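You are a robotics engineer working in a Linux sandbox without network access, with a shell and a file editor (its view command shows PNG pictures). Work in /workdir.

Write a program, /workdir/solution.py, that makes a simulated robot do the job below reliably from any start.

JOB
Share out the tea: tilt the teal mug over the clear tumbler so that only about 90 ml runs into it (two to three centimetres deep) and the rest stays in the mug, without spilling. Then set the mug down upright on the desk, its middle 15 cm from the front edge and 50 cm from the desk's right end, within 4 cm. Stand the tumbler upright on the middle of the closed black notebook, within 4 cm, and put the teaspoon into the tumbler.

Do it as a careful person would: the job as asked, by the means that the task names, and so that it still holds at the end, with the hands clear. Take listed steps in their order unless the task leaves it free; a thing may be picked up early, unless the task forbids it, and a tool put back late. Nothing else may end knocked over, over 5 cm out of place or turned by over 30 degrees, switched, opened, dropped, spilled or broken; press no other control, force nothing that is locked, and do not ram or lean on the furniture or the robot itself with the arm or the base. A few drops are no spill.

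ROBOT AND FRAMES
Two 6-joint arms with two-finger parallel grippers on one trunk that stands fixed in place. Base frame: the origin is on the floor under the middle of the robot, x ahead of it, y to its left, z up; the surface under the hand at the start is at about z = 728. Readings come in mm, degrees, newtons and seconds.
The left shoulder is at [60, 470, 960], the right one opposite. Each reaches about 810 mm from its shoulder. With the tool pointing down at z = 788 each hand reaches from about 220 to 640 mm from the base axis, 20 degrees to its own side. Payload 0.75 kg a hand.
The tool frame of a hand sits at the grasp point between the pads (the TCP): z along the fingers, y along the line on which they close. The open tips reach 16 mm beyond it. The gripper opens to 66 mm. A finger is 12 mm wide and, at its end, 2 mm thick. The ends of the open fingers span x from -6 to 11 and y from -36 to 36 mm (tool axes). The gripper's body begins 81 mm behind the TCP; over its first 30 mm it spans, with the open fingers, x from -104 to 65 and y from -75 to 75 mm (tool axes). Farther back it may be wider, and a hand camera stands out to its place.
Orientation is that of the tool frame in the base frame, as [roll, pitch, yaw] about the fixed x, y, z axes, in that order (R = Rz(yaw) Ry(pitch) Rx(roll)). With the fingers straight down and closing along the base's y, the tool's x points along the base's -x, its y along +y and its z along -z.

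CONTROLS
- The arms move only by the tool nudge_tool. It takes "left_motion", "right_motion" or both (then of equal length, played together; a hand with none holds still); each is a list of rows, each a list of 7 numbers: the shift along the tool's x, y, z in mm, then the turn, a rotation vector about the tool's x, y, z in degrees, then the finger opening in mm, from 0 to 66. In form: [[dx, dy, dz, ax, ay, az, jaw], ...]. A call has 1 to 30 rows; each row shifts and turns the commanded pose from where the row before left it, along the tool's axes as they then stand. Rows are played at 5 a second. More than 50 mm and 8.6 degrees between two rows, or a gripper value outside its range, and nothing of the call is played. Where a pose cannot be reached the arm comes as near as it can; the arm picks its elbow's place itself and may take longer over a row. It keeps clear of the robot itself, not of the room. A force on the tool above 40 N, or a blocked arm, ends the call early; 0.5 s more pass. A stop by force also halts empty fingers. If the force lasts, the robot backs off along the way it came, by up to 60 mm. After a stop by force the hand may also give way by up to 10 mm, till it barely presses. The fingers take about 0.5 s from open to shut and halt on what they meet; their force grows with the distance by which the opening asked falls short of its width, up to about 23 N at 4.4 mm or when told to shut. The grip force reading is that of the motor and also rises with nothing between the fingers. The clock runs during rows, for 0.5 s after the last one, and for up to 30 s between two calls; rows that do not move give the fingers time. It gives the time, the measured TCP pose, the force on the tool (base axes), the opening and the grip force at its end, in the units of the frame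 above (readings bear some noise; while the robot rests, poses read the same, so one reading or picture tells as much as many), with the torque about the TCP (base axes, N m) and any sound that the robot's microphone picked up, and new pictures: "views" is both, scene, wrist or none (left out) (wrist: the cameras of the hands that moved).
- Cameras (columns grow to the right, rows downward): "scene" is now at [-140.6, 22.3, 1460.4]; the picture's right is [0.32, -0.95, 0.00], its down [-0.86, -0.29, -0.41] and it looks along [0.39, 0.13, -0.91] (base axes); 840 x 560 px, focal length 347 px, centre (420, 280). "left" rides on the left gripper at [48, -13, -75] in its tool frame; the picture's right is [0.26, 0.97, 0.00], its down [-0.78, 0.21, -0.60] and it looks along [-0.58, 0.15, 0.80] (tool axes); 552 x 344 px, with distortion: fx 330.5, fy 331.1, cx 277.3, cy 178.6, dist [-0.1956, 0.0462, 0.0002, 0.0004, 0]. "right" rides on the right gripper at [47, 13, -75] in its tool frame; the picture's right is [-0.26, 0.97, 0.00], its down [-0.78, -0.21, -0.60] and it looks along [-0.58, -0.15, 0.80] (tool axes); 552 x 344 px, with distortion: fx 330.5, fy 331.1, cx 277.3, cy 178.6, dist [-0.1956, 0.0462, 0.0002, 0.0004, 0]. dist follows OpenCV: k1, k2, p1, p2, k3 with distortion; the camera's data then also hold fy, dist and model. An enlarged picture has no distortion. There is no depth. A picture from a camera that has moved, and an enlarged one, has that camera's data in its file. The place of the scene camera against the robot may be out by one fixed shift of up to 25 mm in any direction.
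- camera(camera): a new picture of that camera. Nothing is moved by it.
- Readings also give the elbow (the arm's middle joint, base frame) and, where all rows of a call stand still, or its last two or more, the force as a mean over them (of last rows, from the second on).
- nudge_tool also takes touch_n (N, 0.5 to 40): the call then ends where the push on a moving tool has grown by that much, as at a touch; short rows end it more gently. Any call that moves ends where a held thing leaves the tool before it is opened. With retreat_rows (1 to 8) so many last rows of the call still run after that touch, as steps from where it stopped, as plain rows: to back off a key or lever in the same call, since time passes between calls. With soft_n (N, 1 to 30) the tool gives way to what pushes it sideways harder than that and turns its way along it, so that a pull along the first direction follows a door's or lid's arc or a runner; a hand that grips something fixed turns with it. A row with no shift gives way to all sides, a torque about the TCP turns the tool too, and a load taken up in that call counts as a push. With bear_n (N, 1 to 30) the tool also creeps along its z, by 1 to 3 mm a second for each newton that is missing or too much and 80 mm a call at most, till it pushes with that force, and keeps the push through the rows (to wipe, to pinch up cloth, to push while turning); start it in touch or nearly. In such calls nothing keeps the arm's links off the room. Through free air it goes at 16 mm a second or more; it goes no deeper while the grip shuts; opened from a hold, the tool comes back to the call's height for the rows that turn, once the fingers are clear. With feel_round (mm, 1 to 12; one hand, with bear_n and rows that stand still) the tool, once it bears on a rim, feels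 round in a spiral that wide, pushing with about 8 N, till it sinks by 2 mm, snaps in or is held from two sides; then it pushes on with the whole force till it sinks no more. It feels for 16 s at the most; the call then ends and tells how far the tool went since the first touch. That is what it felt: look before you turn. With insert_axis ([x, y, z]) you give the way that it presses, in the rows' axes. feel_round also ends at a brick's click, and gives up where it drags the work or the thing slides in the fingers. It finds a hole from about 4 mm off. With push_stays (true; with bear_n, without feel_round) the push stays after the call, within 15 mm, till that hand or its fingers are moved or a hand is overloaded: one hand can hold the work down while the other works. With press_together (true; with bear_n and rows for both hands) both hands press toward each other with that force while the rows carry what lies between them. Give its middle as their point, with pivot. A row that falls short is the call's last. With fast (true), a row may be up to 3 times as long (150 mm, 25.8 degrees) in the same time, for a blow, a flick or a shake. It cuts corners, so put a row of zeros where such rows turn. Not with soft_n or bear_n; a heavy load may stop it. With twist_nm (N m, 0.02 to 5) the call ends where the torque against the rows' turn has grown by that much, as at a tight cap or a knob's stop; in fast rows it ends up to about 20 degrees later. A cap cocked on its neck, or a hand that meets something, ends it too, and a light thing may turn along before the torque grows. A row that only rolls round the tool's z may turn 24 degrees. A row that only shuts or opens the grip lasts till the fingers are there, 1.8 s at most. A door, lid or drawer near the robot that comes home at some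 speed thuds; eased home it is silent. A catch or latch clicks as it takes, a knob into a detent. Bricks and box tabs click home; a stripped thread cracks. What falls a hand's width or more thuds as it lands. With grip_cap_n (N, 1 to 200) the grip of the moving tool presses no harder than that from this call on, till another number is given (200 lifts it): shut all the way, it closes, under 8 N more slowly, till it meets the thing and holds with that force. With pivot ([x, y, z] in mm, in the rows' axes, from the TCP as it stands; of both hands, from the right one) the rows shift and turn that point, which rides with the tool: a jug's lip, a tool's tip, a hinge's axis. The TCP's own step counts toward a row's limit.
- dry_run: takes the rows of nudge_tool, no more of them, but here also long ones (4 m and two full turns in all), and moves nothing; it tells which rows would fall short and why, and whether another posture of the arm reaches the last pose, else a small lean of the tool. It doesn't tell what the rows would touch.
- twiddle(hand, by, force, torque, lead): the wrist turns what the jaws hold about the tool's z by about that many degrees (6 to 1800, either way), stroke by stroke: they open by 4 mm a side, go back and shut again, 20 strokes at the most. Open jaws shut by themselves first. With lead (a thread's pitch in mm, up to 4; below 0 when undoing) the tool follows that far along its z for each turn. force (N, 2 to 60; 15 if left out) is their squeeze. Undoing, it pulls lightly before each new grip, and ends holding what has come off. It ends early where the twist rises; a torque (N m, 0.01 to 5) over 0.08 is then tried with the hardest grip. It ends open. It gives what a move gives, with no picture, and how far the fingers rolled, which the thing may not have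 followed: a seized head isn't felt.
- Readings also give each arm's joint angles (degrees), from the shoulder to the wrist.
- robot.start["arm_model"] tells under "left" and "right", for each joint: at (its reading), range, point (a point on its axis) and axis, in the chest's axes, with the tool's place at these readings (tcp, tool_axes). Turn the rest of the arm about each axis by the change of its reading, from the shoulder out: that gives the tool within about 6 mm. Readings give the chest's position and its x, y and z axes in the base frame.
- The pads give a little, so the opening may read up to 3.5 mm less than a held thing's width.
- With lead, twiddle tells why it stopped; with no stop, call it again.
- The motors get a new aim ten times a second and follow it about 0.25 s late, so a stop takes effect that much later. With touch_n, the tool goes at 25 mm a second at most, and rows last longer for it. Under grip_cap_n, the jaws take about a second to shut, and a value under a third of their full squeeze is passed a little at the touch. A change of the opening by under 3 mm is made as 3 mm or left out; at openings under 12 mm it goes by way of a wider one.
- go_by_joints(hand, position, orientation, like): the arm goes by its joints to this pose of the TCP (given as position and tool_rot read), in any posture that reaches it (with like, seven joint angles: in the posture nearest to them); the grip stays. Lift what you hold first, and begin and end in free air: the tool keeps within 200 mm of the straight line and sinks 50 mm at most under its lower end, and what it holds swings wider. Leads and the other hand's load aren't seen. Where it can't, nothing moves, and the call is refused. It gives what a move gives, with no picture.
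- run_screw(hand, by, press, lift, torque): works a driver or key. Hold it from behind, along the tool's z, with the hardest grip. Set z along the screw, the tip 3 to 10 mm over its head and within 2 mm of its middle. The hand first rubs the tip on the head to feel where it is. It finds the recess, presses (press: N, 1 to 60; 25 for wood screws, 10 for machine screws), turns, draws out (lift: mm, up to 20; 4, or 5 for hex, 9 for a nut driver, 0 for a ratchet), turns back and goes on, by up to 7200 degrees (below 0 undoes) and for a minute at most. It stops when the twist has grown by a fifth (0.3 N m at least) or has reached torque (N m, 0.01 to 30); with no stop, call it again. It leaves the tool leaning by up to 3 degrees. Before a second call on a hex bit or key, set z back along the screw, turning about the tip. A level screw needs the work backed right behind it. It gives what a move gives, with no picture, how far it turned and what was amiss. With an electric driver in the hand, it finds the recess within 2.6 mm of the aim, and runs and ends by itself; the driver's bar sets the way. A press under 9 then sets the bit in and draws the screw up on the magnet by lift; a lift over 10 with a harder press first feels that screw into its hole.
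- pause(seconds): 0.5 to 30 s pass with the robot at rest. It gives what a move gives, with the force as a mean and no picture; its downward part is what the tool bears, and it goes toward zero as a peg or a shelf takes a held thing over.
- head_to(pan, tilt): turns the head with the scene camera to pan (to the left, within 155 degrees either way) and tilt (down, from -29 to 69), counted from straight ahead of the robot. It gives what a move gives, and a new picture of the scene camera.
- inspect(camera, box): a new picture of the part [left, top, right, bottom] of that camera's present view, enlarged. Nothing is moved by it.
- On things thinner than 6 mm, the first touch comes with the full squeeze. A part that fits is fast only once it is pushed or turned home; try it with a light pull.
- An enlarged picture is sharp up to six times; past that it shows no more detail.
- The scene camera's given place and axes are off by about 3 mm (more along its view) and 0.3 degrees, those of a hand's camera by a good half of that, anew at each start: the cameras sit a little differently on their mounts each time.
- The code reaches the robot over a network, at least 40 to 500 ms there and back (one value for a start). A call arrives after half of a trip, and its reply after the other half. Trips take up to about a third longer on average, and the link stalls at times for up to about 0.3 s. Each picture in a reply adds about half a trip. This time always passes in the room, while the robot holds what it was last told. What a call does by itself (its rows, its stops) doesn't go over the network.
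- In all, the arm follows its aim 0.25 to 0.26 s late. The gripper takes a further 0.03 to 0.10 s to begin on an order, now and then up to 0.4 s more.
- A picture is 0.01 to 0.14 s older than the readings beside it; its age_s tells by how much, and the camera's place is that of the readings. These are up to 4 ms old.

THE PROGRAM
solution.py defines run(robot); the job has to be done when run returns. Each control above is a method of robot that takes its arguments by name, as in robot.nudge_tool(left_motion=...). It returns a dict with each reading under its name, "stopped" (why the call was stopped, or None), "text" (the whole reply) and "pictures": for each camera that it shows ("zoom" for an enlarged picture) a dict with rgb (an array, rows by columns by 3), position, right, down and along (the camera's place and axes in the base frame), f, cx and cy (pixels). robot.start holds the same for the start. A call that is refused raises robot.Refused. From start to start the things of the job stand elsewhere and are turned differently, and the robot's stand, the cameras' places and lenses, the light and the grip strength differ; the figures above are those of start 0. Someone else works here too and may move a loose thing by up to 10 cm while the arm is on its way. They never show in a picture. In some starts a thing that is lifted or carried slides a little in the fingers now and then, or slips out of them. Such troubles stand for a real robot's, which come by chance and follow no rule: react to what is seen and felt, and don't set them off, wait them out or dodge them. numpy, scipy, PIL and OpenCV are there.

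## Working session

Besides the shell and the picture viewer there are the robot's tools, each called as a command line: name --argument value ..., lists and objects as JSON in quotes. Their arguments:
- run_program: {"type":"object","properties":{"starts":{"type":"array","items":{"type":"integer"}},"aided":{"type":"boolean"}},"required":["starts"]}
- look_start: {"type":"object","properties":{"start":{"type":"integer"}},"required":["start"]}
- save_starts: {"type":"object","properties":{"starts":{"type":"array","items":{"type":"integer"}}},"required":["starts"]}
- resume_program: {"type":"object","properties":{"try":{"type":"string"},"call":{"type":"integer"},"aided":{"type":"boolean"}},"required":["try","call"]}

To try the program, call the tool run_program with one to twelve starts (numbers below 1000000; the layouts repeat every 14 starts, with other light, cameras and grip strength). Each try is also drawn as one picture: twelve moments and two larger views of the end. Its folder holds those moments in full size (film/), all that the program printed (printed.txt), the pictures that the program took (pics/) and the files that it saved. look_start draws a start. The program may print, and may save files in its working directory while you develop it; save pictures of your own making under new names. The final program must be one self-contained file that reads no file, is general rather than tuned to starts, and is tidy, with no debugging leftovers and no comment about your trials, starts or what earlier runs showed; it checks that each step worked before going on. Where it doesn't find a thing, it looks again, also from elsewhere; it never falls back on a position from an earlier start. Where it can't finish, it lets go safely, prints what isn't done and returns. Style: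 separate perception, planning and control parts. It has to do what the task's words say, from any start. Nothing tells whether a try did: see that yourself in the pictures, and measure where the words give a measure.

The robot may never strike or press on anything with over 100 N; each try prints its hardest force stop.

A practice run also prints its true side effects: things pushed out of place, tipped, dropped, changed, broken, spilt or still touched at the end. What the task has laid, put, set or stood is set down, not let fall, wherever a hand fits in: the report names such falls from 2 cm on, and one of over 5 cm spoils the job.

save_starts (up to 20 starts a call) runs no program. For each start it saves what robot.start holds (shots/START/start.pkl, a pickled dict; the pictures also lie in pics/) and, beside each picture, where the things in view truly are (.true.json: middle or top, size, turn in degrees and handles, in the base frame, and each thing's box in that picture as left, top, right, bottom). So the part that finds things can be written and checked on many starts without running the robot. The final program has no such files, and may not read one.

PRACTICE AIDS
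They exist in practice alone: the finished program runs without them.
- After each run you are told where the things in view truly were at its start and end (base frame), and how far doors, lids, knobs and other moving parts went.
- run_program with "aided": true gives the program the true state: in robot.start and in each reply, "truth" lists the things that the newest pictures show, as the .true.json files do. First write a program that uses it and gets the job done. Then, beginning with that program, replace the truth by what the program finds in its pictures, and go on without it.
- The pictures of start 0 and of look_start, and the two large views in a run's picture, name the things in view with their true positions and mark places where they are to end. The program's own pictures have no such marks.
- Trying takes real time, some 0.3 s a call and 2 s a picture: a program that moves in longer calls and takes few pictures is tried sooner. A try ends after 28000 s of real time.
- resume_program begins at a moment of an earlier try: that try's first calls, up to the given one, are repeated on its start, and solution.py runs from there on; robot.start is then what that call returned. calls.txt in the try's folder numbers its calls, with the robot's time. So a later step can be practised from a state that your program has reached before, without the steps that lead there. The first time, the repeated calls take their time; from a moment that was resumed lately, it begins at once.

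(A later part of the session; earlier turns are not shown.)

View /tmp/a.png

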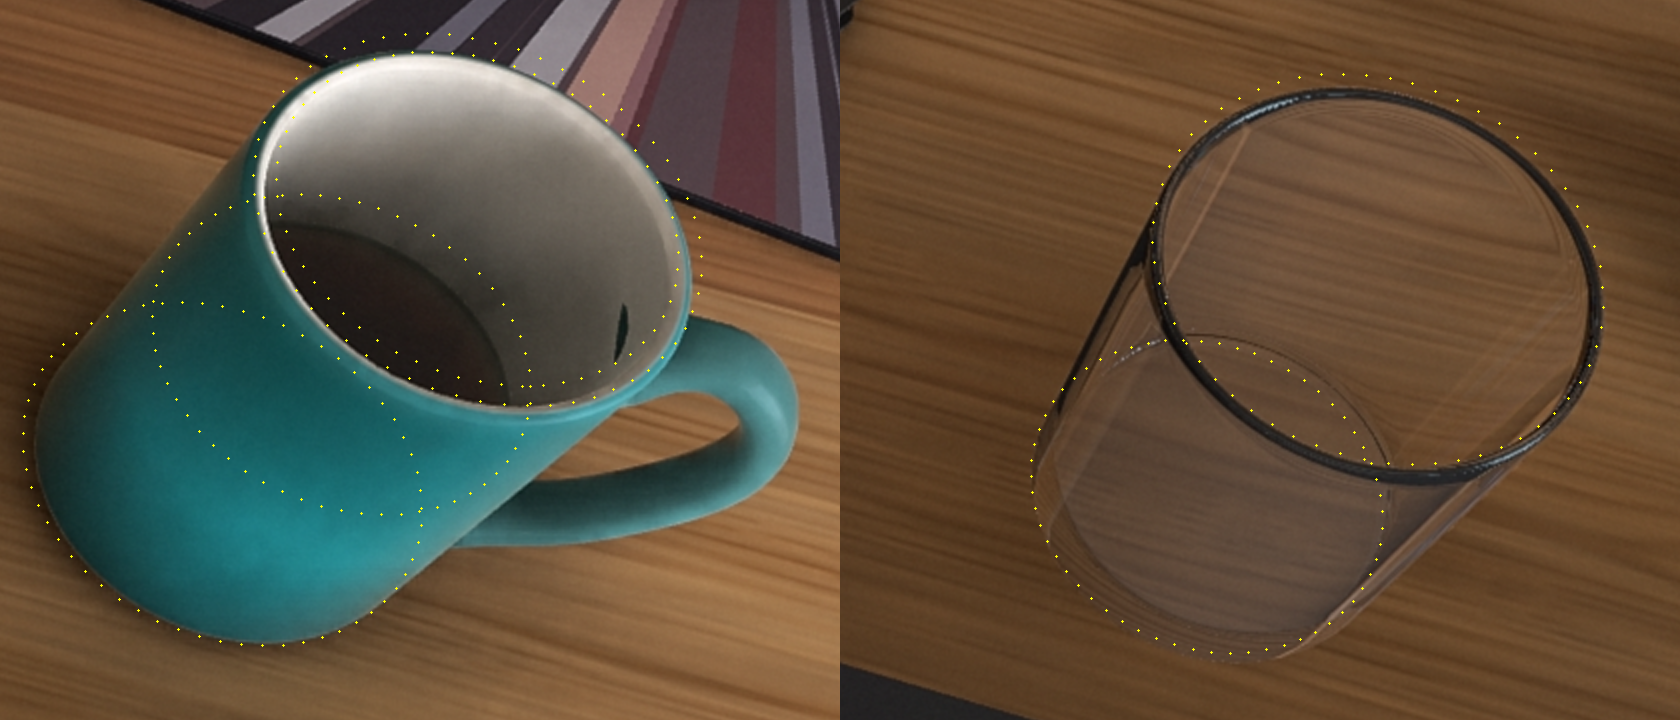

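```bash
cd /workdir/dev; cat > core0.py <<'EOF'
import numpy as np, pickle
from scipy.spatial.transform import Rotation as Rot
def unit(v):
    v=np.asarray(v,float); return v/np.linalg.norm(v)
def rot(axis,deg): return Rot.from_rotvec(unit(axis)*np.radians(deg)).as_matrix()
def rv(R): return Rot.from_matrix(R).as_rotvec(degrees=True)
def rpy(a): return Rot.from_euler('xyz',a,degrees=True).as_matrix()
def hd(deg): return np.array([np.cos(np.radians(deg)),np.sin(np.radians(deg)),0.])
UP=np.array([0,0,1.])
def down(ydeg):
    y=hd(ydeg); z=-UP
    return np.stack([np.cross(y,z),y,z],1)
def proj(p,X):
    d=np.asarray(X,float)-p['position']
    z=d@p['along']; x=(d@p['right'])/z; y=(d@p['down'])/z
    if 'dist' in p:
        k=p['dist']; r2=x*x+y*y; s=1+k[0]*r2+k[1]*r2*r2
        x,y=x*s,y*s
    return np.stack([p['cx']+p['f']*x,p['cy']+p.get('fy',p['f'])*y],-1)
J=[0,1,3,4,5,6]
class Kin:
    def __init__(s,start,side):
        m=start['arm_model'][side]; c=np.array(start['chest position'])
        s.at=np.array(m['at'])[J]; s.rng=np.array(m['range'])[J]
        s.pt=np.array(m['point'])[J]+c; s.ax=np.array([unit(a) for a in np.array(m['axis'])[J]])
        s.p0=np.array(m['tcp'])+c; s.R0=Rot.from_matrix(np.array(m['tool_axes']).T).as_matrix()
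    def fk(s,q,jac=False):
        R=np.eye(3); t=np.zeros(3); A=[];P=[]
        Rs=Rot.from_rotvec(s.ax*np.radians(q-s.at)[:,None]).as_matrix()
        for i in range(6):
            A.append(R@s.ax[i]); P.append(R@s.pt[i]+t)
            t=t+R@(s.pt[i]-Rs[i]@s.pt[i]); R=R@Rs[i]
        p=R@s.p0+t; R=R@s.R0
        if not jac: return p,R
        A=np.array(A);P=np.array(P)
        return p,R,np.vstack([np.cross(A,p-P).T*np.pi/180,A.T])
    def ik(s,p,R,q):
        q=np.array(q,float)
        for _ in range(40):
            pp,RR,Jm=s.fk(q,True); e=np.r_[p-pp,rv(R@RR.T)]
            if np.abs(e).max()<0.01: break
            dq=np.linalg.solve(Jm.T@Jm+1e-4*np.eye(6),Jm.T@e); q+=dq*min(1,20/np.abs(dq).max())
        return q,np.abs(e).max()
LOG=[]
class Arm:
    def __init__(s,robot,side):
        s.robot=robot; s.side=side; s.kin=Kin(robot.start,side); s.take(robot.start)
        s.cp,s.cR=s.p.copy(),s.R.copy(); s.jaw=66
    def take(s,r):
        s.r=r; k=s.side
        s.p=np.array(r[k+'_position']); s.R=rpy(r[k+'_tool_rot']); s.q=np.array(r[k+'_joint angles'])[J]
        s.F=np.array(r[k+'_force']); s.w=r[k+'_width']
    def play(s,poses,jaw=None,views=None,**kw):
        if jaw is not None: s.jaw=jaw
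        for k in range(0,len(poses),30):
            rows=[]
            for p,R in poses[k:k+30]:
                rows.append([*map(float,s.cR.T@(p-s.cp)),*map(float,rv(s.cR.T@R)),float(s.jaw)]); s.cp,s.cR=p.copy(),R.copy()
            a=dict(kw)
            if views and k+30>=len(poses): a['views']=views
            r=s.robot.nudge_tool(**{s.side+'_motion':rows},**a); s.take(r)
            LOG.append(dict(side=s.side,cp=s.cp.copy(),cR=s.cR.copy(),qc=s.kin.ik(s.cp,s.cR,s.q)[0],r={a:b for a,b in r.items() if a!='truth'},truth=r.get('truth')))
            if r['stopped']:
                print('STOP',r['stopped']); s.cp,s.cR=s.p.copy(),s.R.copy(); break
        return r
    def line(s,p,R=None,step=25,turn=6,**kw):
        p=np.asarray(p,float); R=s.cR if R is None else R
        w=rv(R@s.cR.T); n=int(max(2,np.ceil(1.5*np.linalg.norm(p-s.cp)/step),np.ceil(1.5*np.linalg.norm(w)/turn)))
        t=np.arange(1,n+1)/n; t=t*t*(3-2*t)
        return s.play([(s.cp+(p-s.cp)*u,Rot.from_rotvec(w*u,degrees=True).as_matrix()@s.cR) for u in t],**kw)
    def hold(s,n=2,**kw): return s.play([(s.cp,s.cR)]*n,**kw)
    def show(s,tag=''):
        np.set_printoptions(precision=1,suppress=True,linewidth=200)
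        print(tag,'t',s.r['clock'],'p',s.p,'dp',s.p-s.cp,'dR',rv(s.R@s.cR.T),'F',s.F,'w',s.w,'g',s.r[s.side+'_grasp_force'],'q',s.q)
def zoom(robot,sc,X,w=70):
    u=proj(sc,X); r=robot.inspect(camera='scene',box=[int(u[0]-w),int(u[1]-w*2/3),int(u[0]+w),int(u[1]+w*2/3)])
    LOG.append(dict(side='zoom',r={a:b for a,b in r.items() if a!='truth'},truth=r.get('truth')))
    return r
def tr(r,name):
    for t in r['truth']:
        if t['name']==name: return t
EOF
cat > ../solution.py <<'EOF'
import sys; sys.path.insert(0,'/workdir/dev')
from core0 import *
def run(robot):
    s=robot.start
    R=Arm(robot,'right'); L=Arm(robot,'left')
    mug=tr(s,'mug'); tum=np.array(tr(s,'tumbler')['centre']); tum[2]=820
    c=np.array(mug['centre'])-19*hd(mug['yaw']); c[2]=823
    L.line([330,330,1020])
    sc=robot.head_to(pan=-15,tilt=57)['pictures']['scene']
    out=unit(np.r_[tum[:2]-[60,-470],0]); oa=np.degrees(np.arctan2(out[1],out[0]))
    # tool y points from mug axis to the gripped wall
    g=min((mug['yaw']+65,mug['yaw']-65),key=lambda a:abs((a-oa+180)%360-180)); print('g',g,'oa',oa)
    G=c+37*hd(g)
    R.line(G+[0,0,130],down(g),views='wrist');R.show('above')
    R.line(G+[0,0,45],jaw=36,views='wrist');R.show('near')
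    R.line(G+[0,0,-14],step=12,views='wrist');R.show('in')
    zoom(robot,sc,c)
    R.hold(3,jaw=0,views='wrist');R.show('grip')
    print(tr(zoom(robot,sc,c),'mug'))
    R.line(R.cp+[0,0,70],step=10,views='wrist');R.show('lift')
    print(tr(zoom(robot,sc,c),'mug'))
    lip=np.array([0,-73,-12.])
    R0=down(oa); ax=np.cross(UP,-out)
    def pose(th,back,h):
        Rr=rot(ax,th)@R0; return tum+out*back+UP*h-Rr@lip,Rr
    R.line(R.cp+[0,0,70],step=15)
    R.line(*pose(0,45,135),step=15,turn=4,views='wrist');R.show('over')
    R.play([pose(40*u,45-5*u,135-85*u) for u in np.linspace(0,1,20)[1:]],views='wrist');R.show('40')
    print(tr(zoom(robot,sc,tum,90),'mug'))
    R.line(*pose(45,20,36),step=5,turn=2);R.show('45')
    print(tr(zoom(robot,sc,tum,90),'mug'))
    for th in range(48,76,3):
        r=R.line(*pose(th,20,36-(th-45)*0.3),turn=1);R.show(str(th))
        t=tr(zoom(robot,sc,tum),'mug'); print(t['centre'],t['tilt'],r.get('sound'))
        R.hold(8,views='wrist')
        zoom(robot,sc,tum)
    R.line(*pose(40,30,50),turn=3)
    R.line(*pose(0,45,135),turn=4,views='wrist')
    zoom(robot,sc,tum)
    R.line(G+[0,0,120],down(g),step=15,turn=4)
    R.line(G+[0,0,15],step=15);R.show('low')
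    R.line(G+[0,0,-14],step=4);R.show('down')
    R.hold(3,jaw=36)
    R.line(G+[0,0,130],views='wrist')
    zoom(robot,sc,tum);zoom(robot,sc,c)
    pickle.dump(LOG,open('log.pkl','wb'))
EOF
python3 - <<'EOF'
import sys; sys.path.insert(0,'/workdir/dev')
from core0 import *
for i in (0,5):
  s=pickle.load(open(f'/workdir/shots/{i}/start.pkl','rb'))
  for side in ('left','right'):
    k=Kin(s,side); s2=pickle.load(open('/workdir/shots/9/start.pkl','rb'))
    p,R=k.fk(np.array(s2[side+'_joint angles'])[J]); print(p-s2[side+'_position'], rv(R@rpy(s2[side+'_tool_rot']).T))
    print(np.round(k.fk(np.zeros(6))[0],1),np.round(k.fk(np.zeros(6))[1],2).tolist())
EOF
```

```text
[-0.01753288  0.36614471 -0.13036578] [0.0340511  0.08484738 0.04183227]
[ 119.5  470.1 1759.8] [[1.0, 0.0, -0.0], [-0.0, 1.0, -0.0], [0.0, 0.0, 1.0]]
[-0.06583063  0.4924167   0.12971204] [ 0.08220797 -0.07342026  0.06460334]
[ 119.5 -469.9 1759.7] [[1.0, -0.0, -0.0], [0.0, 1.0, 0.0], [0.0, -0.0, 1.0]]
[-0.10221926  0.43790855 -0.10319246] [0.04256162 0.08370173 0.03078081]
[ 119.4  470.2 1759.8] [[1.0, 0.0, -0.0], [-0.0, 1.0, 0.0], [0.0, -0.0, 1.0]]
[-0.10616429  0.47108809  0.15229361] [ 0.08164062 -0.07750147  0.06829815]
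[ 119.4 -470.  1759.7] [[1.0, -0.0, -0.0], [0.0, 1.0, -0.0], [0.0, 0.0, 1.0]]
```

run_program --starts '[0]' --aided true

```text
start 0: the program ran to its end; ended at 112 s after 68 calls; force stops 0; side effects: spilled 30 ml or g; something was spilt; picture: runs/005_start0/film.png
truly, at the start (base frame, mm): mug middle [378.0, -285.0, 775.0], turned -93.0 degrees; tumbler middle [289.0, -140.0, 774.0], turned -37.0 degrees; desk front top [335.0, -100.0, 728.0], turned -90.0 degrees; notebook middle [371.0, 76.0, 734.0], turned 149.0 degrees; teaspoon middle [320.0, 323.0, 735.0], turned -180.0 degrees; memory card middle [496.0, -168.0, 729.0], turned -78.0 degrees; monitor power button middle [671.0, -215.0, 868.0], slid to -0.0 (shut 0.0, open 2.0); enter key middle [534.0, -110.0, 736.0], slid to -0.0 (shut 0.0, open 2.0); keypad point key middle [534.0, -92.0, 736.0], slid to -0.0 (shut 0.0, open 2.0); usb stick middle [579.0, -172.0, 732.0], turned -105.0 degrees; keypad three key middle [552.0, -92.0, 738.0], slid to -0.0 (shut 0.0, open 2.0); wireless mouse middle [595.0, -338.0, 752.0], turned -104.0 degrees; keypad zero key middle [533.0, -66.0, 736.0], slid to -0.0 (shut 0.0, open 2.0); keypad plus key middle [571.0, -109.0, 739.0], slid to -0.0 (shut 0.0, open 2.0); keypad two key middle [552.0, -74.0, 738.0], slid to -0.0 (shut 0.0, open 2.0); keypad six key middle [571.0, -91.0, 739.0], slid to -0.0 (shut 0.0, open 2.0)
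truly, at the end (base frame, mm): mug middle [384.0, -272.0, 775.0], turned -116.0 degrees; tumbler middle [289.0, -140.0, 774.0], turned -37.0 degrees; desk front top [335.0, -100.0, 728.0], turned -90.0 degrees; notebook middle [371.0, 76.0, 734.0], turned 149.0 degrees; teaspoon middle [320.0, 323.0, 735.0], turned -180.0 degrees; memory card middle [496.0, -168.0, 729.0], turned -78.0 degrees; wireless mouse middle [595.0, -338.0, 752.0], turned -104.0 degrees; mouse pad middle [580.0, -346.0, 729.0], turned -98.0 degrees; left mouse button middle [627.0, -330.0, 762.0], slid to -0.0 (shut 0.0, open 1.0); scroll wheel middle [624.0, -345.0, 760.0], turned to 0.0 degrees (shut 0.0, open 360.0); usb stick middle [579.0, -172.0, 732.0], turned -105.0 degrees; keypad three key middle [552.0, -92.0, 738.0], slid to -0.0 (shut 0.0, open 2.0); keypad minus key middle [590.0, -108.0, 741.0], slid to -0.0 (shut 0.0, open 2.0); keypad six key middle [571.0, -91.0, 739.0], slid to -0.0 (shut 0.0, open 2.0); keypad zero key middle [533.0, -66.0, 736.0], slid to -0.0 (shut 0.0, open 2.0); keypad two key middle [552.0, -74.0, 738.0], slid to -0.0 (shut 0.0, open 2.0)
truly, parts that move: monitor power button slides from 0 (shut) to 2 (open) mm: -0 at the start, -0 to -0 on the way, -0 at the end; enter key slides from 0 (shut) to 2 (open) mm: -0 at the start, -0 to -0 on the way, -0 at the end; keypad point key slides from 0 (shut) to 2 (open) mm: -0 at the start, -0 to -0 on the way, -0 at the end; keypad three key slides from 0 (shut) to 2 (open) mm: -0 at the start, -0 to -0 on the way, -0 at the end; keypad zero key slides from 0 (shut) to 2 (open) mm: -0 at the start, -0 to -0 on the way, -0 at the end; keypad plus key slides from 0 (shut) to 2 (open) mm: -0 at the start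, -0 to -0 on the way, -0 at the end; keypad two key slides from 0 (shut) to 2 (open) mm: -0 at the start, -0 to -0 on the way, -0 at the end; keypad six key slides from 0 (shut) to 2 (open) mm: -0 at the start, -0 to -0 on the way, -0 at the end
38.0], 'size': [116.0, 78.0, 95.0], 'yaw': -28.0, 'tilt': 40, 'foot_top_z': [771.0, 904.0], 'handles': [[396.0, -89.0, 848.0]]}
45 t 39.4 p [333.2 -75.4 881.5] dp [ -1.5  -1.2 -17.6] dR [-1.9  1.2  0.2] F [ 10.3  14.2 -10.9] w 4.7 g 22.7 q [ 55.3  13.8 120.3   0.1   3.2  89.7]
{'name': 'mug', 'centre': [339.0, -73.0, 833.0], 'size': [116.0, 78.0, 95.0], 'yaw': -27.0, 'tilt': 45, 'foot_top_z': [767.0, 899.0], 'handles': [[383.0, -103.0, 843.0]]}
48 t 41.3 p [333.7 -78.5 883.1] dp [  0.4  -2.4 -18.2] dR [-2.2  1.3  0.1] F [  9.2  12.4 -11.2] w 4.7 g 22.9 q [ 55.   13.2 122.7  -2.6  -1.4  92.2]
[339.0, -73.0, 835.0] 48 None
51 t 46.0 p [331.7 -81.6 885.1] dp [ -0.2  -3.4 -18.3] dR [-2.4  1.2 -0.2] F [  8.8  13.7 -10.3] w 4.7 g 23.3 q [ 55.1  12.5 125.3   1.6  -6.2  88.1]
[339.0, -75.0, 838.0] 51 None
54 t 50.6 p [330.5 -83.  886.9] dp [  0.1  -2.7 -18.4] dR [-2.3  1.2 -0.2] F [ 10.9  12.7 -11.9] w 4.7 g 22.8 q [ 55.2  12.3 127.4   1.4 -11.1  88.5]
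[338.0, -73.0, 840.0] 54 None
57 t 55.1 p [329.7 -84.6 889.5] dp [  0.9  -2.  -17.6] dR [-2.5  1.3 -0.2] F [  8.5  12.1 -12.2] w 4.7 g 23.2 q [ 55.2  12.1 129.3   1.  -15.6  88.7]
[338.0, -73.0, 843.0] 57 None
60 t 59.6 p [326.9 -87.  892.5] dp [ -0.2  -2.  -16.2] dR [-2.3  1.2 -0. ] F [  8.2  12.2 -10.8] w 4.7 g 23.1 q [ 55.1  12.  131.6   0.1 -20.9  89.6]
[336.0, -72.0, 847.0] 60 None
63 t 64.1 p [325.  -88.7 897.4] dp [ -0.4  -1.1 -12.8] dR [-1.8  0.9  0.2] F [ 6.1 10.3 -8.6] w 4.7 g 23.3 q [ 55.2  11.8 133.6  -0.1 -26.5  89.7]
[334.0, -71.0, 853.0] 63 None
66 t 68.7 p [324.1 -90.5 903.6] dp [ 0.5 -0.3 -7.9] dR [-1.3  0.6 -0. ] F [ 4.3  8.5 -4. ] w 4.7 g 23.0 q [ 55.2  11.8 135.4  -0.1 -31.7  89.7]
[334.0, -70.0, 861.0] 67 None
69 t 73.1 p [323.3 -93.3 910.1] dp [ 1.6 -0.4 -2.6] dR [-0.9  0.3 -0.2] F [4.6 4.1 0.4] w 4.7 g 23.5 q [ 55.1  11.7 137.2   0.4 -37.   89.4]
[334.0, -71.0, 869.0] 70 None
72 t 77.7 p [321.5 -95.1 915.7] dp [1.7 0.6 2.1] dR [-0.4  0.  -0. ] F [1.6 2.8 4.8] w 4.7 g 23.4 q [ 55.1  12.2 138.7   0.  -42.6  89.8]
[332.0, -70.0, 876.0] 74 None
75 t 82.2 p [319.2 -97.4 916.2] dp [1.4 1.1 1.8] dR [-0.6 -0.   0.3] F [2.2 2.7 5.5] w 4.7 g 23.1 q [ 55.   13.3 140.1  -0.6 -47.9  89.9]
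[330.0, -70.0, 878.0] 76 None
low t 104.2 p [ 413.9 -281.4  842.2] dp [2.2 2.  4.2] dR [ 0.1 -0.   0.3] F [2.4 2.3 3.1] w 3.6 g 23.0 q [ 28.   20.3 106.4   0.1  53.2 145.6]
down t 107.1 p [ 418.1 -280.9  820.9] dp [ 6.4  2.5 11.9] dR [ 0.6 -1.2  0.3] F [ 1.7 -1.4 11.2] w 3.9 g 22.9 q [ 27.8  22.7 107.4   0.   48.5 145.5]
```

```bash
cd /workdir/runs/005_start0; head -14 printed.txt | cut -c1-200; cat > /workdir/dev/mont.py <<'EOF'
import sys,cv2,numpy as np,glob,os
def mont(ims,cols,w,out,labels=None):
    l=[]
    for i,im in enumerate(ims):
        if isinstance(im,str):
            n=os.path.basename(im)[:-4]; im=cv2.imread(im)
        else: n=labels[i] if labels else ''
        h=int(w*im.shape[0]/im.shape[1]) if not l else l[0].shape[0]
        im=cv2.resize(im,(w,h),interpolation=cv2.INTER_AREA if w<im.shape[1] else cv2.INTER_CUBIC); cv2.putText(im,str(n),(3,14),0,0.45,(0,255,255),1); l.append(im)
    while len(l)%cols: l.append(np.zeros_like(l[0]))
    cv2.imwrite(out,np.vstack([np.hstack(l[i:i+cols]) for i in range(0,len(l),cols)]))
if __name__=='__main__': mont(sys.argv[4:],int(sys.argv[1]),int(sys.argv[2]),sys.argv[3])
EOF
ls pics/*.png | xargs -n1 basename | tr '\n' ' '; python3 /workdir/dev/mont.py 4 420 /tmp/a.png $(ls pics/*zoom.png | awk 'NR<=5 || NR%2==1' | head -16)
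```

```text
g -28.0 oa 55.24169573751391
above t 12.6 p [ 411.8 -281.5  958.4] dp [0.1 1.9 5.4] dR [ 0.5 -0.6  0.6] F [-0.6 -0.4  6.1] w 66.0 g 0.1 q [ 28.1   9.8  97.2   0.2  72.3 145.3]
near t 14.5 p [ 414.1 -280.8  874.7] dp [2.4 2.6 6.7] dR [ 0.4 -0.3  0.3] F [2.  2.1 6.4] w 35.9 g 0.0 q [ 28.   16.7 104.5   0.2  58.2 145.5]
in t 16.9 p [ 414.9 -280.3  815.5] dp [3.2 3.1 6.5] dR [ 0.4 -0.5  0.3] F [2.  1.2 5.8] w 35.9 g 0.0 q [ 28.   23.4 107.5   0.3  48.5 145.6]
grip t 18.7 p [ 413.5 -280.   813.8] dp [1.8 3.4 4.8] dR [ 0.6 -0.6 -0.2] F [3.  2.3 7.5] w 5.2 g 22.8 q [ 28.1  23.4 108.    0.4  47.9 145.9]
{'name': 'mug', 'centre': [377.0, -273.0, 775.0], 'size': [116.0, 78.0, 95.0], 'yaw': -111.0, 'tilt': 0, 'foot_top_z': [728.0, 823.0], 'handles': [[357.0, -323.0, 783.0]]}
lift t 21.9 p [ 406.3 -285.5  862.6] dp [ -5.4  -2.1 -16.4] dR [-0.9  2.4  0.1] F [  0.4  -0.5 -14.5] w 4.7 g 23.4 q [ 27.9  18.2 105.    0.4  59.3 145.5]
{'name': 'mug', 'centre': [371.0, -281.0, 823.0], 'size': [116.0, 78.0, 95.0], 'yaw': -110.0, 'tilt': 3, 'foot_top_z': [773.0, 873.0], 'handles': [[352.0, -331.0, 832.0]]}
over t 32.0 p [356.9 -45.4 939.1] dp [ 0.6 -2.3 -3.9] dR [-0.5  0.3 -0.4] F [-14.7 -21.7  -8. ] w 4.7 g 23.1 q [55.1 35.2 60.9 -0.1 84.5 90.2]
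40 t 36.8 p [347.  -58.2 886.9] dp [ -1.1  -3.3 -20.8] dR [-2.4  1.6  0.2] F [ 11.4  14.3 -10.7] w 4.7 g 23.1 q [ 55.1  16.9 110.9   0.5  15.1  89.2]
{'name': 'mug', 'centre': [351.0, -60.0, 838.0], 'size': [116.0, 78.0, 95.0], 'yaw': -28.0, 'tilt': 40, 'foot_top_z': [771.0, 904.0], 'handles': [[396.0, -89.0, 848.0]]}
45 t 39.4 p [333.2 -75.4 881.5] dp [ -1.5  -1.2 -17.6] dR [-1.9  1.2  0.2] F [ 10.3  14.2 -10.9] w 4.7 g 22.7 q [ 55.3  13.8 120.3   0.1   3.2  89.7]
{'name': 'mug', 'centre': [339.0, -73.0, 833.0], 'size': [116.0, 78.0, 95.0], 'yaw': -27.0, 'tilt': 45, 'foot_top_z': [767.0, 899.0], 'handles': [[383.0, -103.0, 843.0]]}
48 t 41.3 p [333.7 -78.5 883.1] dp [  0.4  -2.4 -18.2] dR [-2.2  1.3  0.1] F [  9.2  12.4 -11.2] w 4.7 g 22.9 q [ 55.   13.2 122.7  -2.6  -1.4  92.2]
000_left.png 000_right.png 000_scene.png 002_scene.png 003_right.png 005_right.png 006_right.png 007_zoom.png 008_right.png 010_zoom.png 011_right.png 012_zoom.png 017_right.png 018_right.png 020_zoom.png 022_zoom.png 024_zoom.png 025_right.png 027_zoom.png 029_zoom.png 030_right.png 031_zoom.png 034_zoom.png 035_right.png 036_zoom.png 038_zoom.png 039_right.png 041_zoom.png 043_zoom.png 044_right.png 045_zoom.png 048_zoom.png 049_right.png 050_zoom.png 052_zoom.png 053_right.png 055_zoom.png 057_zoom.png 058_right.png 059_zoom.png 062_zoom.png 063_right.png 064_zoom.png 066_zoom.png 067_right.png 069_zoom.png 071_right.png 073_zoom.png 081_right.png 082_zoom.png 083_zoom.png 
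```

View /tmp/a.png

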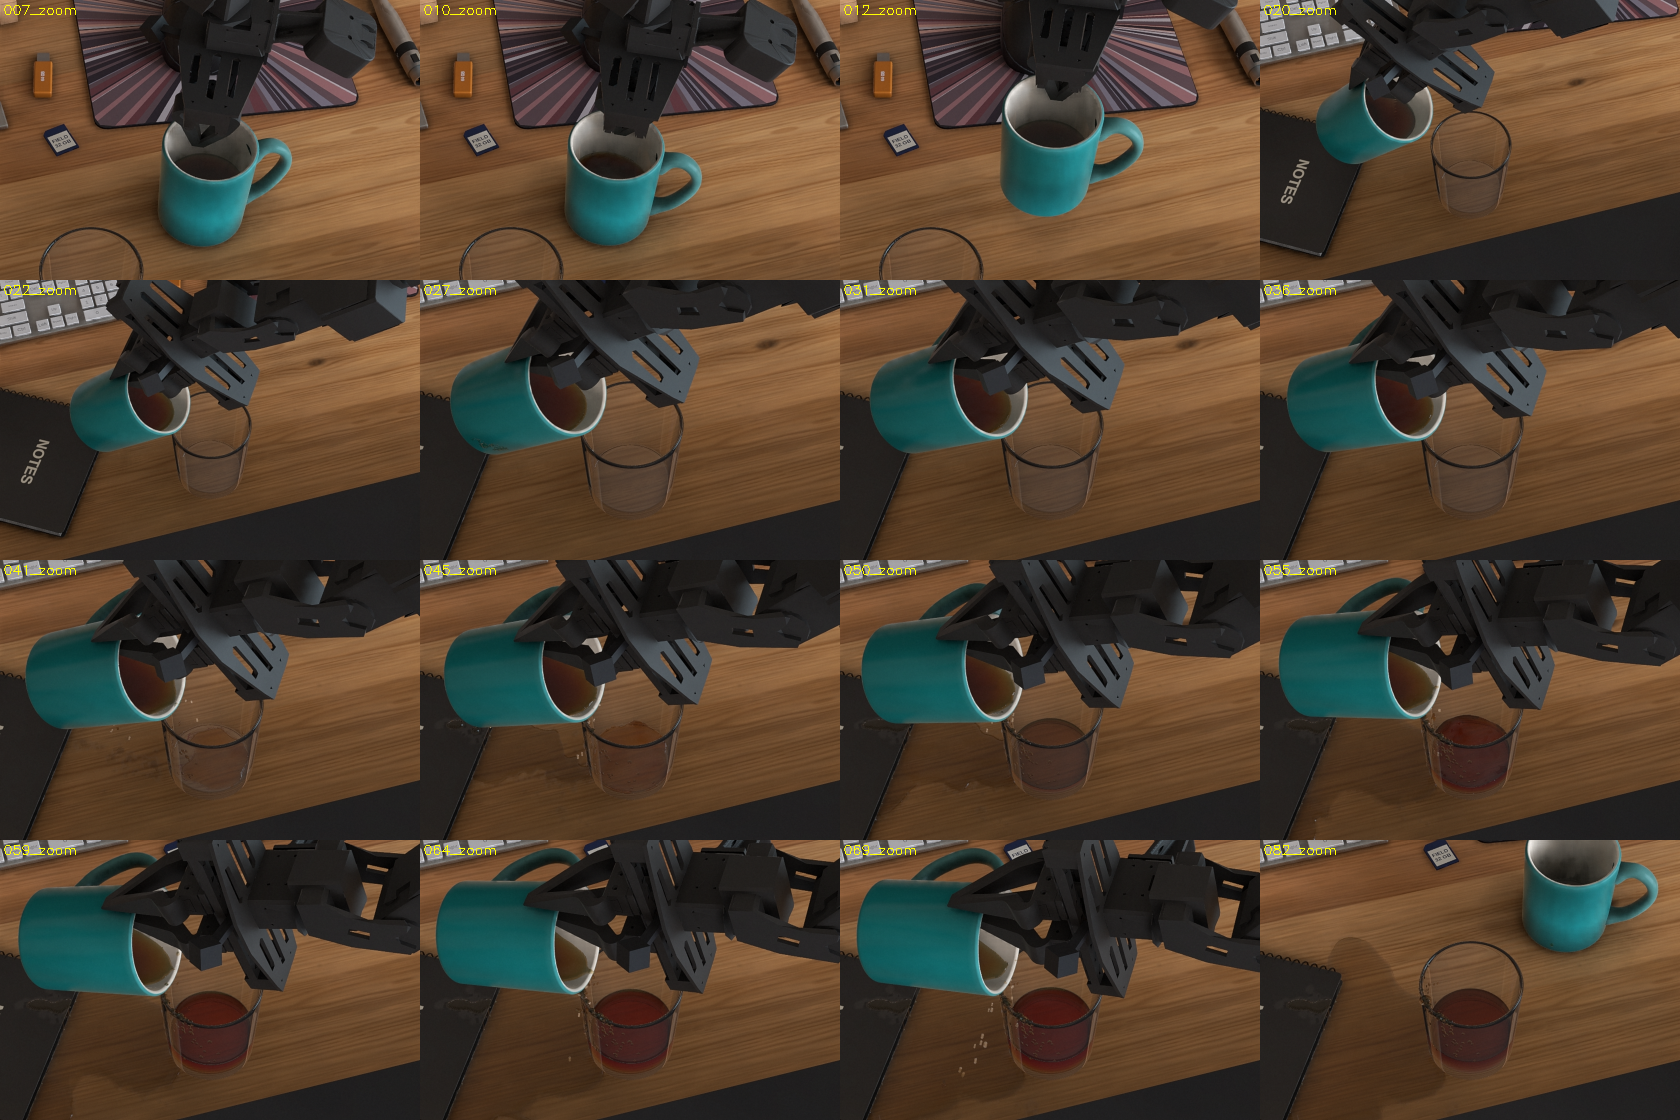

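```bash
cd /workdir/runs/005_start0; python3 /workdir/dev/mont.py 2 840 /tmp/a.png pics/038_zoom.png pics/043_zoom.png pics/048_zoom.png pics/069_zoom.png;  python3 /workdir/dev/mont.py 3 552 /tmp/b.png pics/003_right.png pics/005_right.png pics/006_right.png pics/008_right.png pics/044_right.png pics/081_right.png
```

```text
(no output)
```

View /tmp/a.png

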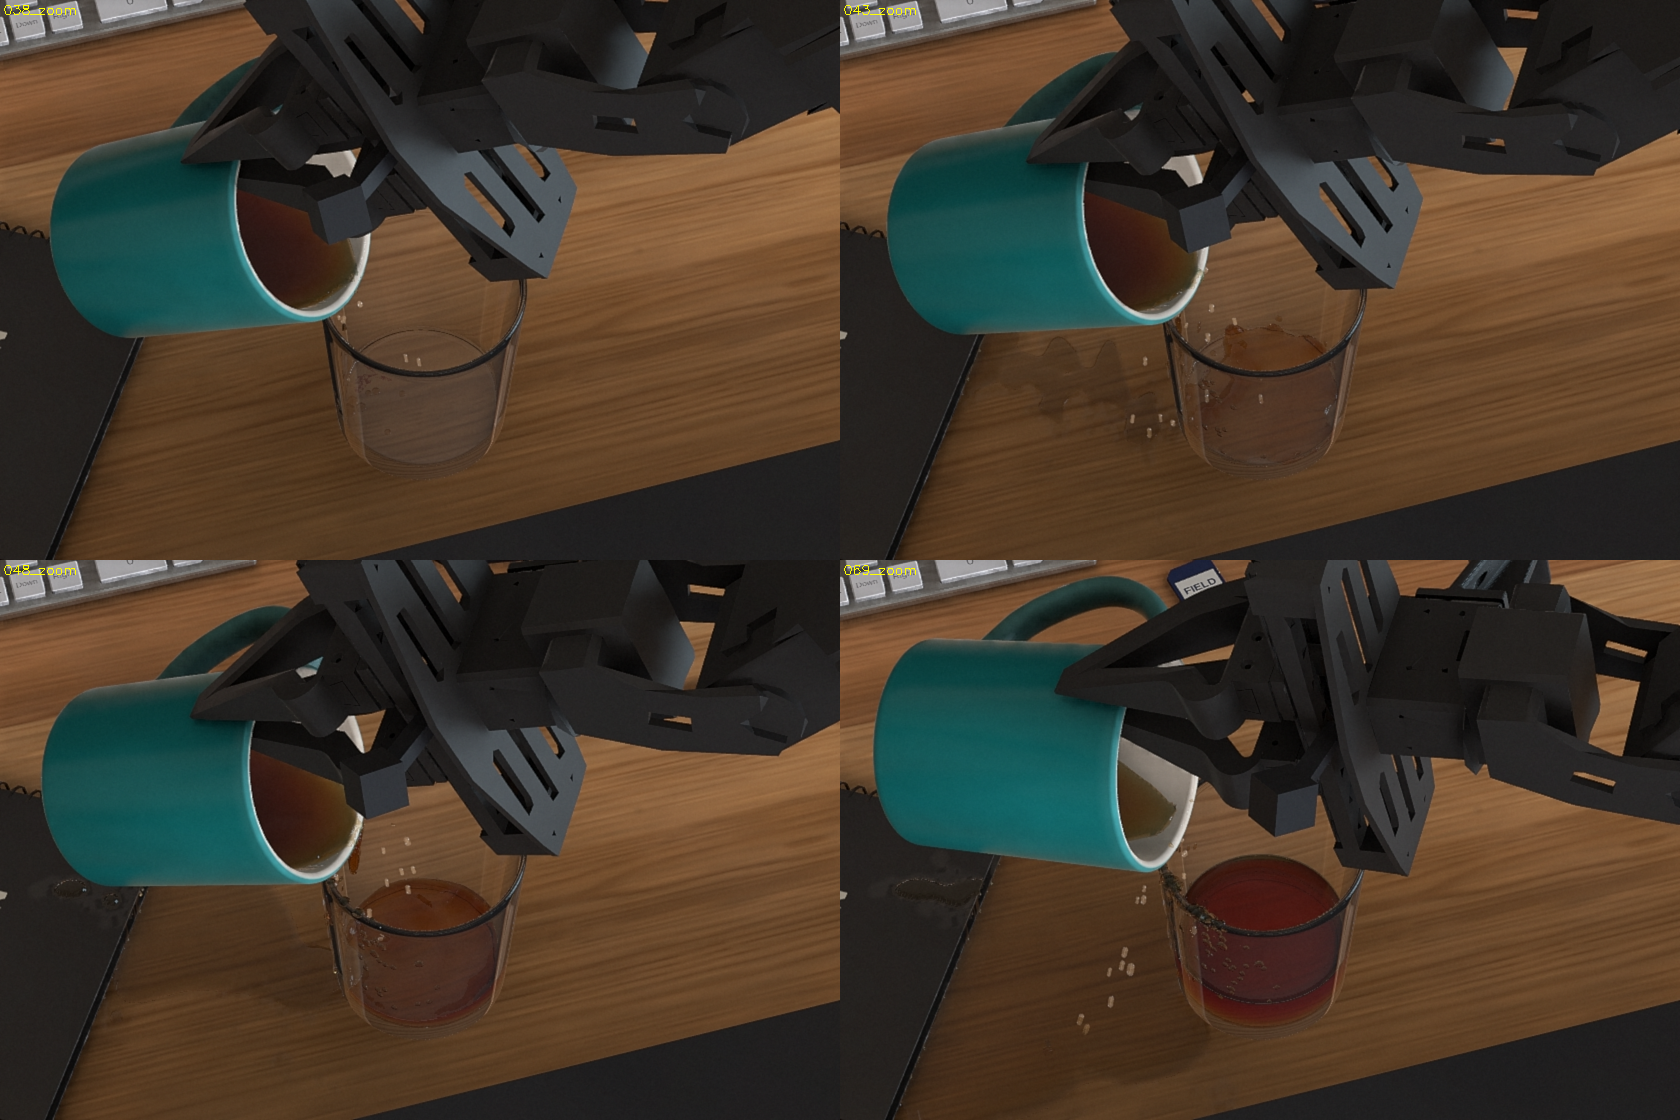

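View /tmp/b.png

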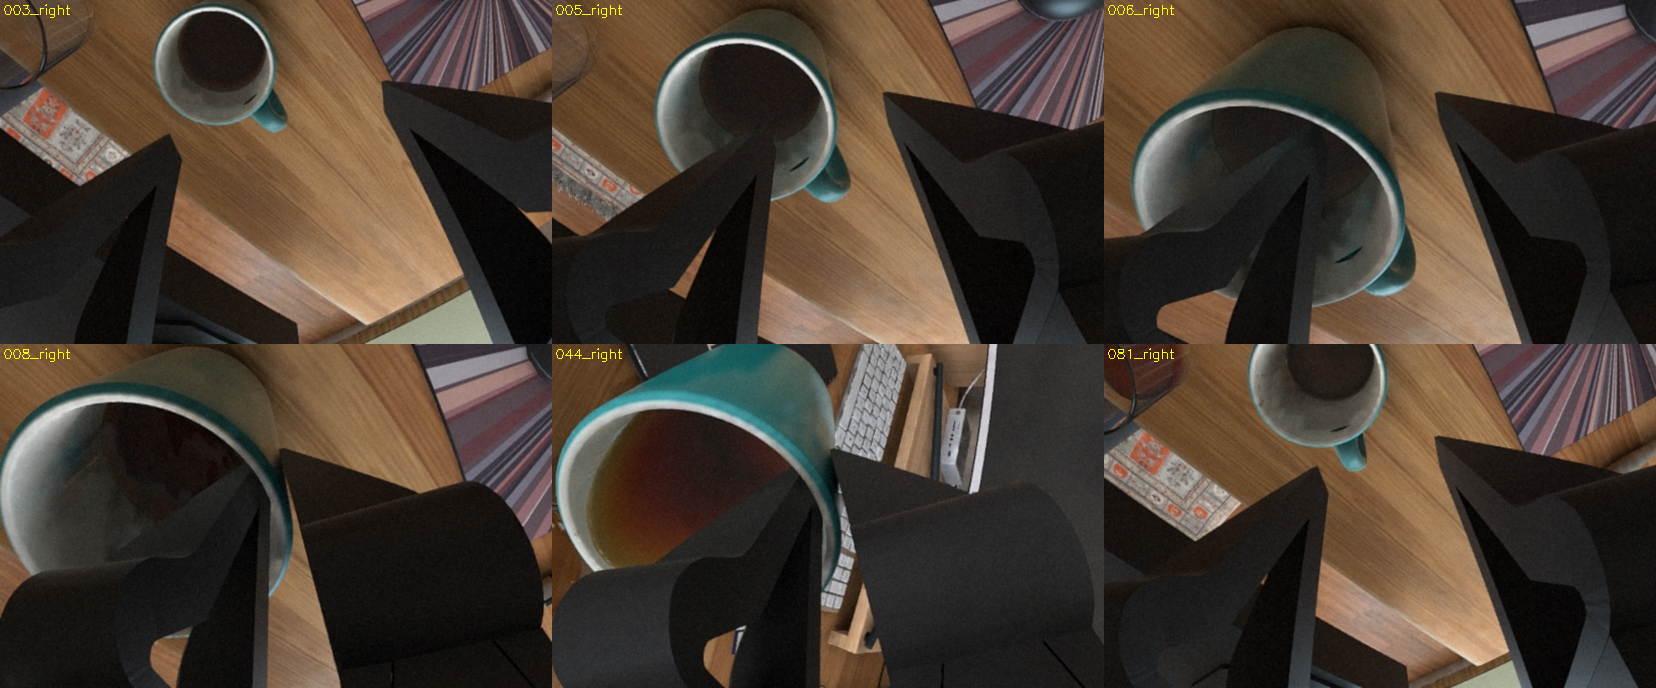

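```bash
cd /workdir/dev; cat > exp2.py <<'EOF'
from core0 import *
def setup(robot,oa=30):
    s=robot.start
    R=Arm(robot,'right'); L=Arm(robot,'left')
    mug=tr(s,'mug'); tum=np.array(tr(s,'tumbler')['centre']); tum[2]=820
    c=np.array(mug['centre'])-19*hd(mug['yaw']); c[2]=823
    sc=robot.head_to(pan=-15,tilt=57)['pictures']['scene']
    out=hd(oa)
    g=min((mug['yaw']+65,mug['yaw']-65),key=lambda a:abs((a-oa+180)%360-180))
    G=c+37*hd(g)+[-10,-8,0]
    R.line(G+[0,0,130],down(g))
    R.line(G+[0,0,-16],step=20,jaw=36,views='wrist');R.show('in')
    R.hold(3,jaw=0,views='wrist');R.show('grip')
    R.line(R.cp+[0,0,140],step=15)
    z=unit([0.1,-0.77,-0.64]); x=unit(np.cross(np.cross(z,-UP),z)); RL=np.stack([x,np.cross(z,x),z],1)
    L.line([310,100,950],RL); L.line([310,40,795]);L.show('L')
    lip=np.array([0,-75,-12.])
    R0=down(oa); ax=np.cross(UP,-out)
    def pose(th,back,h):
        Rr=rot(ax,th)@R0; return tum+out*back+UP*h-Rr@lip,Rr
    R.line(*pose(0,45,135),step=15,turn=4)
    R.play([pose(46*u,45-30*u,135-70*u) for u in np.linspace(0,1,20)[1:]])
    off=np.zeros(3)
    for k in range(3):
        t=tr(zoom(robot,sc,tum,90),'mug')
        l=truelip(t,out); print('lip',l-tum,t['tilt'])
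        if k==2: break
        off+=tum+out*2+UP*45-l
        p,Rr=pose(46,15,65); R.line(p+off,Rr,step=5)
    robot.camera(camera='left')
    pickle.dump(dict(cp=R.cp,cR=R.cR,sc=sc,tum=tum,out=out,G=G,g=g,lipw=R.cp+R.cR@lip,lip=lip,start={k:robot.start[k] for k in('arm_model','chest position')}),open('/workdir/dev/state2.pkl','wb'))
def truelip(t,out):
    c=np.array(t['centre']); h=np.array(t['handles'][0])-c; th=np.radians(t['tilt'])
    a=UP*np.cos(th)-out*np.sin(th); h=unit(h-(h@a)*a)
    d=unit(-UP+a*a[2])
    return c-19*h+47.5*a+38*d
def pour(robot,plan):
    S=pickle.load(open('/workdir/dev/state2.pkl','rb'))
    st=dict(robot.start); st.update(S['start'])
    class P: start=st; nudge_tool=staticmethod(robot.nudge_tool)
    R=Arm(P,'right'); R.cp,R.cR=S['cp'],S['cR']; R.jaw=0
    out=S['out']; ax=np.cross(UP,-out); R1=R.cR.copy(); tum=S['tum']
    def pose(th):
        Rr=rot(ax,th-46)@R1; return S['lipw']-UP*min(14,0.6*(th-46))-Rr@S['lip'],Rr
    for seq in plan:
        r=R.play([pose(t) for t in seq])
        z=robot.inspect(camera='left',box=[140,60,440,260])
        t=tr(z,'mug'); print(seq[-1],r['clock'],t['tilt'],np.round(truelip(t,out)-tum))
    R.play([pose(t) for t in np.linspace(plan[-1][-1],46,5)[1:]])
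    R.hold(10)
    robot.inspect(camera='left',box=[140,60,440,260])
    zoom(robot,S['sc'],tum+[20,0,-40])
EOF
cat > ../solution.py <<'EOF'
import sys; sys.path.insert(0,'/workdir/dev')
from exp2 import *
def run(robot):
    setup(robot)
    pour(robot,[[49,52,54]]+[[t-1,t] for t in range(56,70,2)])
EOF
```

```text
(no output)
```

run_program --starts '[0]' --aided true

```text
start 0: the program ran to its end; ended at 53 s after 35 calls; force stops 0; side effects: mug is still touched; picture: runs/006_start0/film.png
truly, at the start (base frame, mm): mug middle [378.0, -285.0, 775.0], turned -93.0 degrees; tumbler middle [289.0, -140.0, 774.0], turned -37.0 degrees; desk front top [335.0, -100.0, 728.0], turned -90.0 degrees; notebook middle [371.0, 76.0, 734.0], turned 149.0 degrees; teaspoon middle [320.0, 323.0, 735.0], turned -180.0 degrees; memory card middle [496.0, -168.0, 729.0], turned -78.0 degrees; monitor power button middle [671.0, -215.0, 868.0], slid to -0.0 (shut 0.0, open 2.0); enter key middle [534.0, -110.0, 736.0], slid to -0.0 (shut 0.0, open 2.0); keypad point key middle [534.0, -92.0, 736.0], slid to -0.0 (shut 0.0, open 2.0); usb stick middle [579.0, -172.0, 732.0], turned -105.0 degrees; keypad three key middle [552.0, -92.0, 738.0], slid to -0.0 (shut 0.0, open 2.0); wireless mouse middle [595.0, -338.0, 752.0], turned -104.0 degrees; keypad zero key middle [533.0, -66.0, 736.0], slid to -0.0 (shut 0.0, open 2.0); keypad plus key middle [571.0, -109.0, 739.0], slid to -0.0 (shut 0.0, open 2.0); keypad two key middle [552.0, -74.0, 738.0], slid to -0.0 (shut 0.0, open 2.0); keypad six key middle [571.0, -91.0, 739.0], slid to -0.0 (shut 0.0, open 2.0)
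truly, at the end (base frame, mm): mug middle [368.0, -124.0, 885.0], turned -34.0 degrees; tumbler middle [289.0, -140.0, 774.0], turned -37.0 degrees; desk front top [335.0, -100.0, 728.0], turned -90.0 degrees; notebook middle [371.0, 76.0, 734.0], turned 149.0 degrees; teaspoon middle [320.0, 323.0, 735.0], turned -180.0 degrees; menu key middle [531.0, 50.0, 736.0], slid to -0.0 (shut 0.0, open 2.0); right ctrl key middle [531.0, 27.0, 736.0], slid to -0.0 (shut 0.0, open 2.0); altgr key middle [530.0, 73.0, 736.0], slid to -0.0 (shut 0.0, open 2.0); left key middle [532.0, 1.0, 736.0], slid to -0.0 (shut 0.0, open 2.0); down key middle [532.0, -16.0, 736.0], slid to -0.0 (shut 0.0, open 2.0); right key middle [533.0, -34.0, 736.0], slid to -0.0 (shut 0.0, open 2.0); right shift key middle [550.0, 36.0, 738.0], slid to -0.0 (shut 0.0, open 2.0); space bar middle [529.0, 143.0, 736.0], slid to -0.0 (shut 0.0, open 2.0); up key middle [551.0, -16.0, 738.0], slid to -0.0 (shut 0.0, open 2.0); keypad zero key middle [533.0, -66.0, 736.0], slid to -0.0 (shut 0.0, open 2.0); memory card middle [496.0, -168.0, 729.0], turned -78.0 degrees
truly, parts that move: monitor power button slides from 0 (shut) to 2 (open) mm: -0 at the start, -0 to -0 on the way, -0 at the end; enter key slides from 0 (shut) to 2 (open) mm: -0 at the start, -0 to -0 on the way, -0 at the end; keypad point key slides from 0 (shut) to 2 (open) mm: -0 at the start, -0 to -0 on the way, -0 at the end; keypad three key slides from 0 (shut) to 2 (open) mm: -0 at the start, -0 to -0 on the way, -0 at the end; keypad zero key slides from 0 (shut) to 2 (open) mm: -0 at the start, -0 to -0 on the way, -0 at the end; keypad plus key slides from 0 (shut) to 2 (open) mm: -0 at the start, -0 to -0 on the way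, -0 at the end; keypad two key slides from 0 (shut) to 2 (open) mm: -0 at the start, -0 to -0 on the way, -0 at the end; keypad six key slides from 0 (shut) to 2 (open) mm: -0 at the start, -0 to -0 on the way, -0 at the end
in t 11.2 p [ 404.5 -289.   813.8] dp [2.8 2.4 6.8] dR [ 0.4 -0.7 -0.2] F [3.2 2.  6.3] w 35.9 g 0.0 q [ 27.7  21.6 111.    0.1  46.5 145.7]
grip t 12.7 p [ 404.8 -289.6  813.4] dp [3.1 1.8 6.4] dR [ 0.5 -0.6 -0.5] F [-0.4 -0.7  6.5] w 4.2 g 23.1 q [ 27.6  21.7 111.    0.2  46.5 145.8]
L t 24.4 p [311.1  40.6 801.3] dp [1.1 0.6 6.3] dR [-0.2  0.1  0.2] F [-5.6  8.7  8.4] w 66.0 g 0.1 q [  50.2   31.2  118.   119.9   28.4 -144.9]
lip [ 1.7 19.9 49.2] 45
lip [-0.3  2.9 46.2] 45
lip [ 1.7  2.  46.3] 45
54 38.7 45 [ 2.  1. 46.]
56 40.0 45 [ 3.  1. 47.]
58 41.3 46 [ 3.  1. 49.]
60 42.6 46 [ 4.  1. 51.]
62 44.0 47 [ 4.  2. 54.]
64 45.3 47 [ 4.  1. 57.]
66 46.6 47 [ 4.  1. 59.]
68 47.9 48 [ 5.  1. 61.]
```

```bash
cd /workdir/runs/006_start0; ls pics/*.png | xargs -n1 basename | tr '\n' ' '; python3 /workdir/dev/mont.py 3 480 /tmp/a.png $(ls pics/*.png | tail -15 | awk 'NR==1||NR==4||NR==5||NR==6||NR==13||NR==15'); tail -24 calls.txt | tr '\n' ';'
```

```text
000_left.png 000_right.png 000_scene.png 001_scene.png 004_right.png 005_right.png 014_zoom.png 017_zoom.png 019_zoom.png 020_left.png 022_zoom.png 024_zoom.png 027_zoom.png 029_zoom.png 031_zoom.png 033_zoom.png 036_zoom.png 038_zoom.png 042_zoom.png 043_zoom.png 12 36.2 s inspect;13 37.4 s nudge_tool;14 37.5 s inspect;15 37.8 s camera;16 38.7 s nudge_tool;17 38.8 s inspect;18 40.0 s nudge_tool;19 40.1 s inspect;20 41.3 s nudge_tool;21 41.4 s inspect;22 42.6 s nudge_tool;23 42.9 s inspect;24 44.0 s nudge_tool;25 44.1 s inspect;26 45.3 s nudge_tool;27 45.4 s inspect;28 46.6 s nudge_tool;29 46.7 s inspect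;30 47.9 s nudge_tool;31 48.0 s inspect;32 49.6 s nudge_tool;33 52.2 s nudge_tool;34 52.4 s inspect;35 52.6 s inspect;
```

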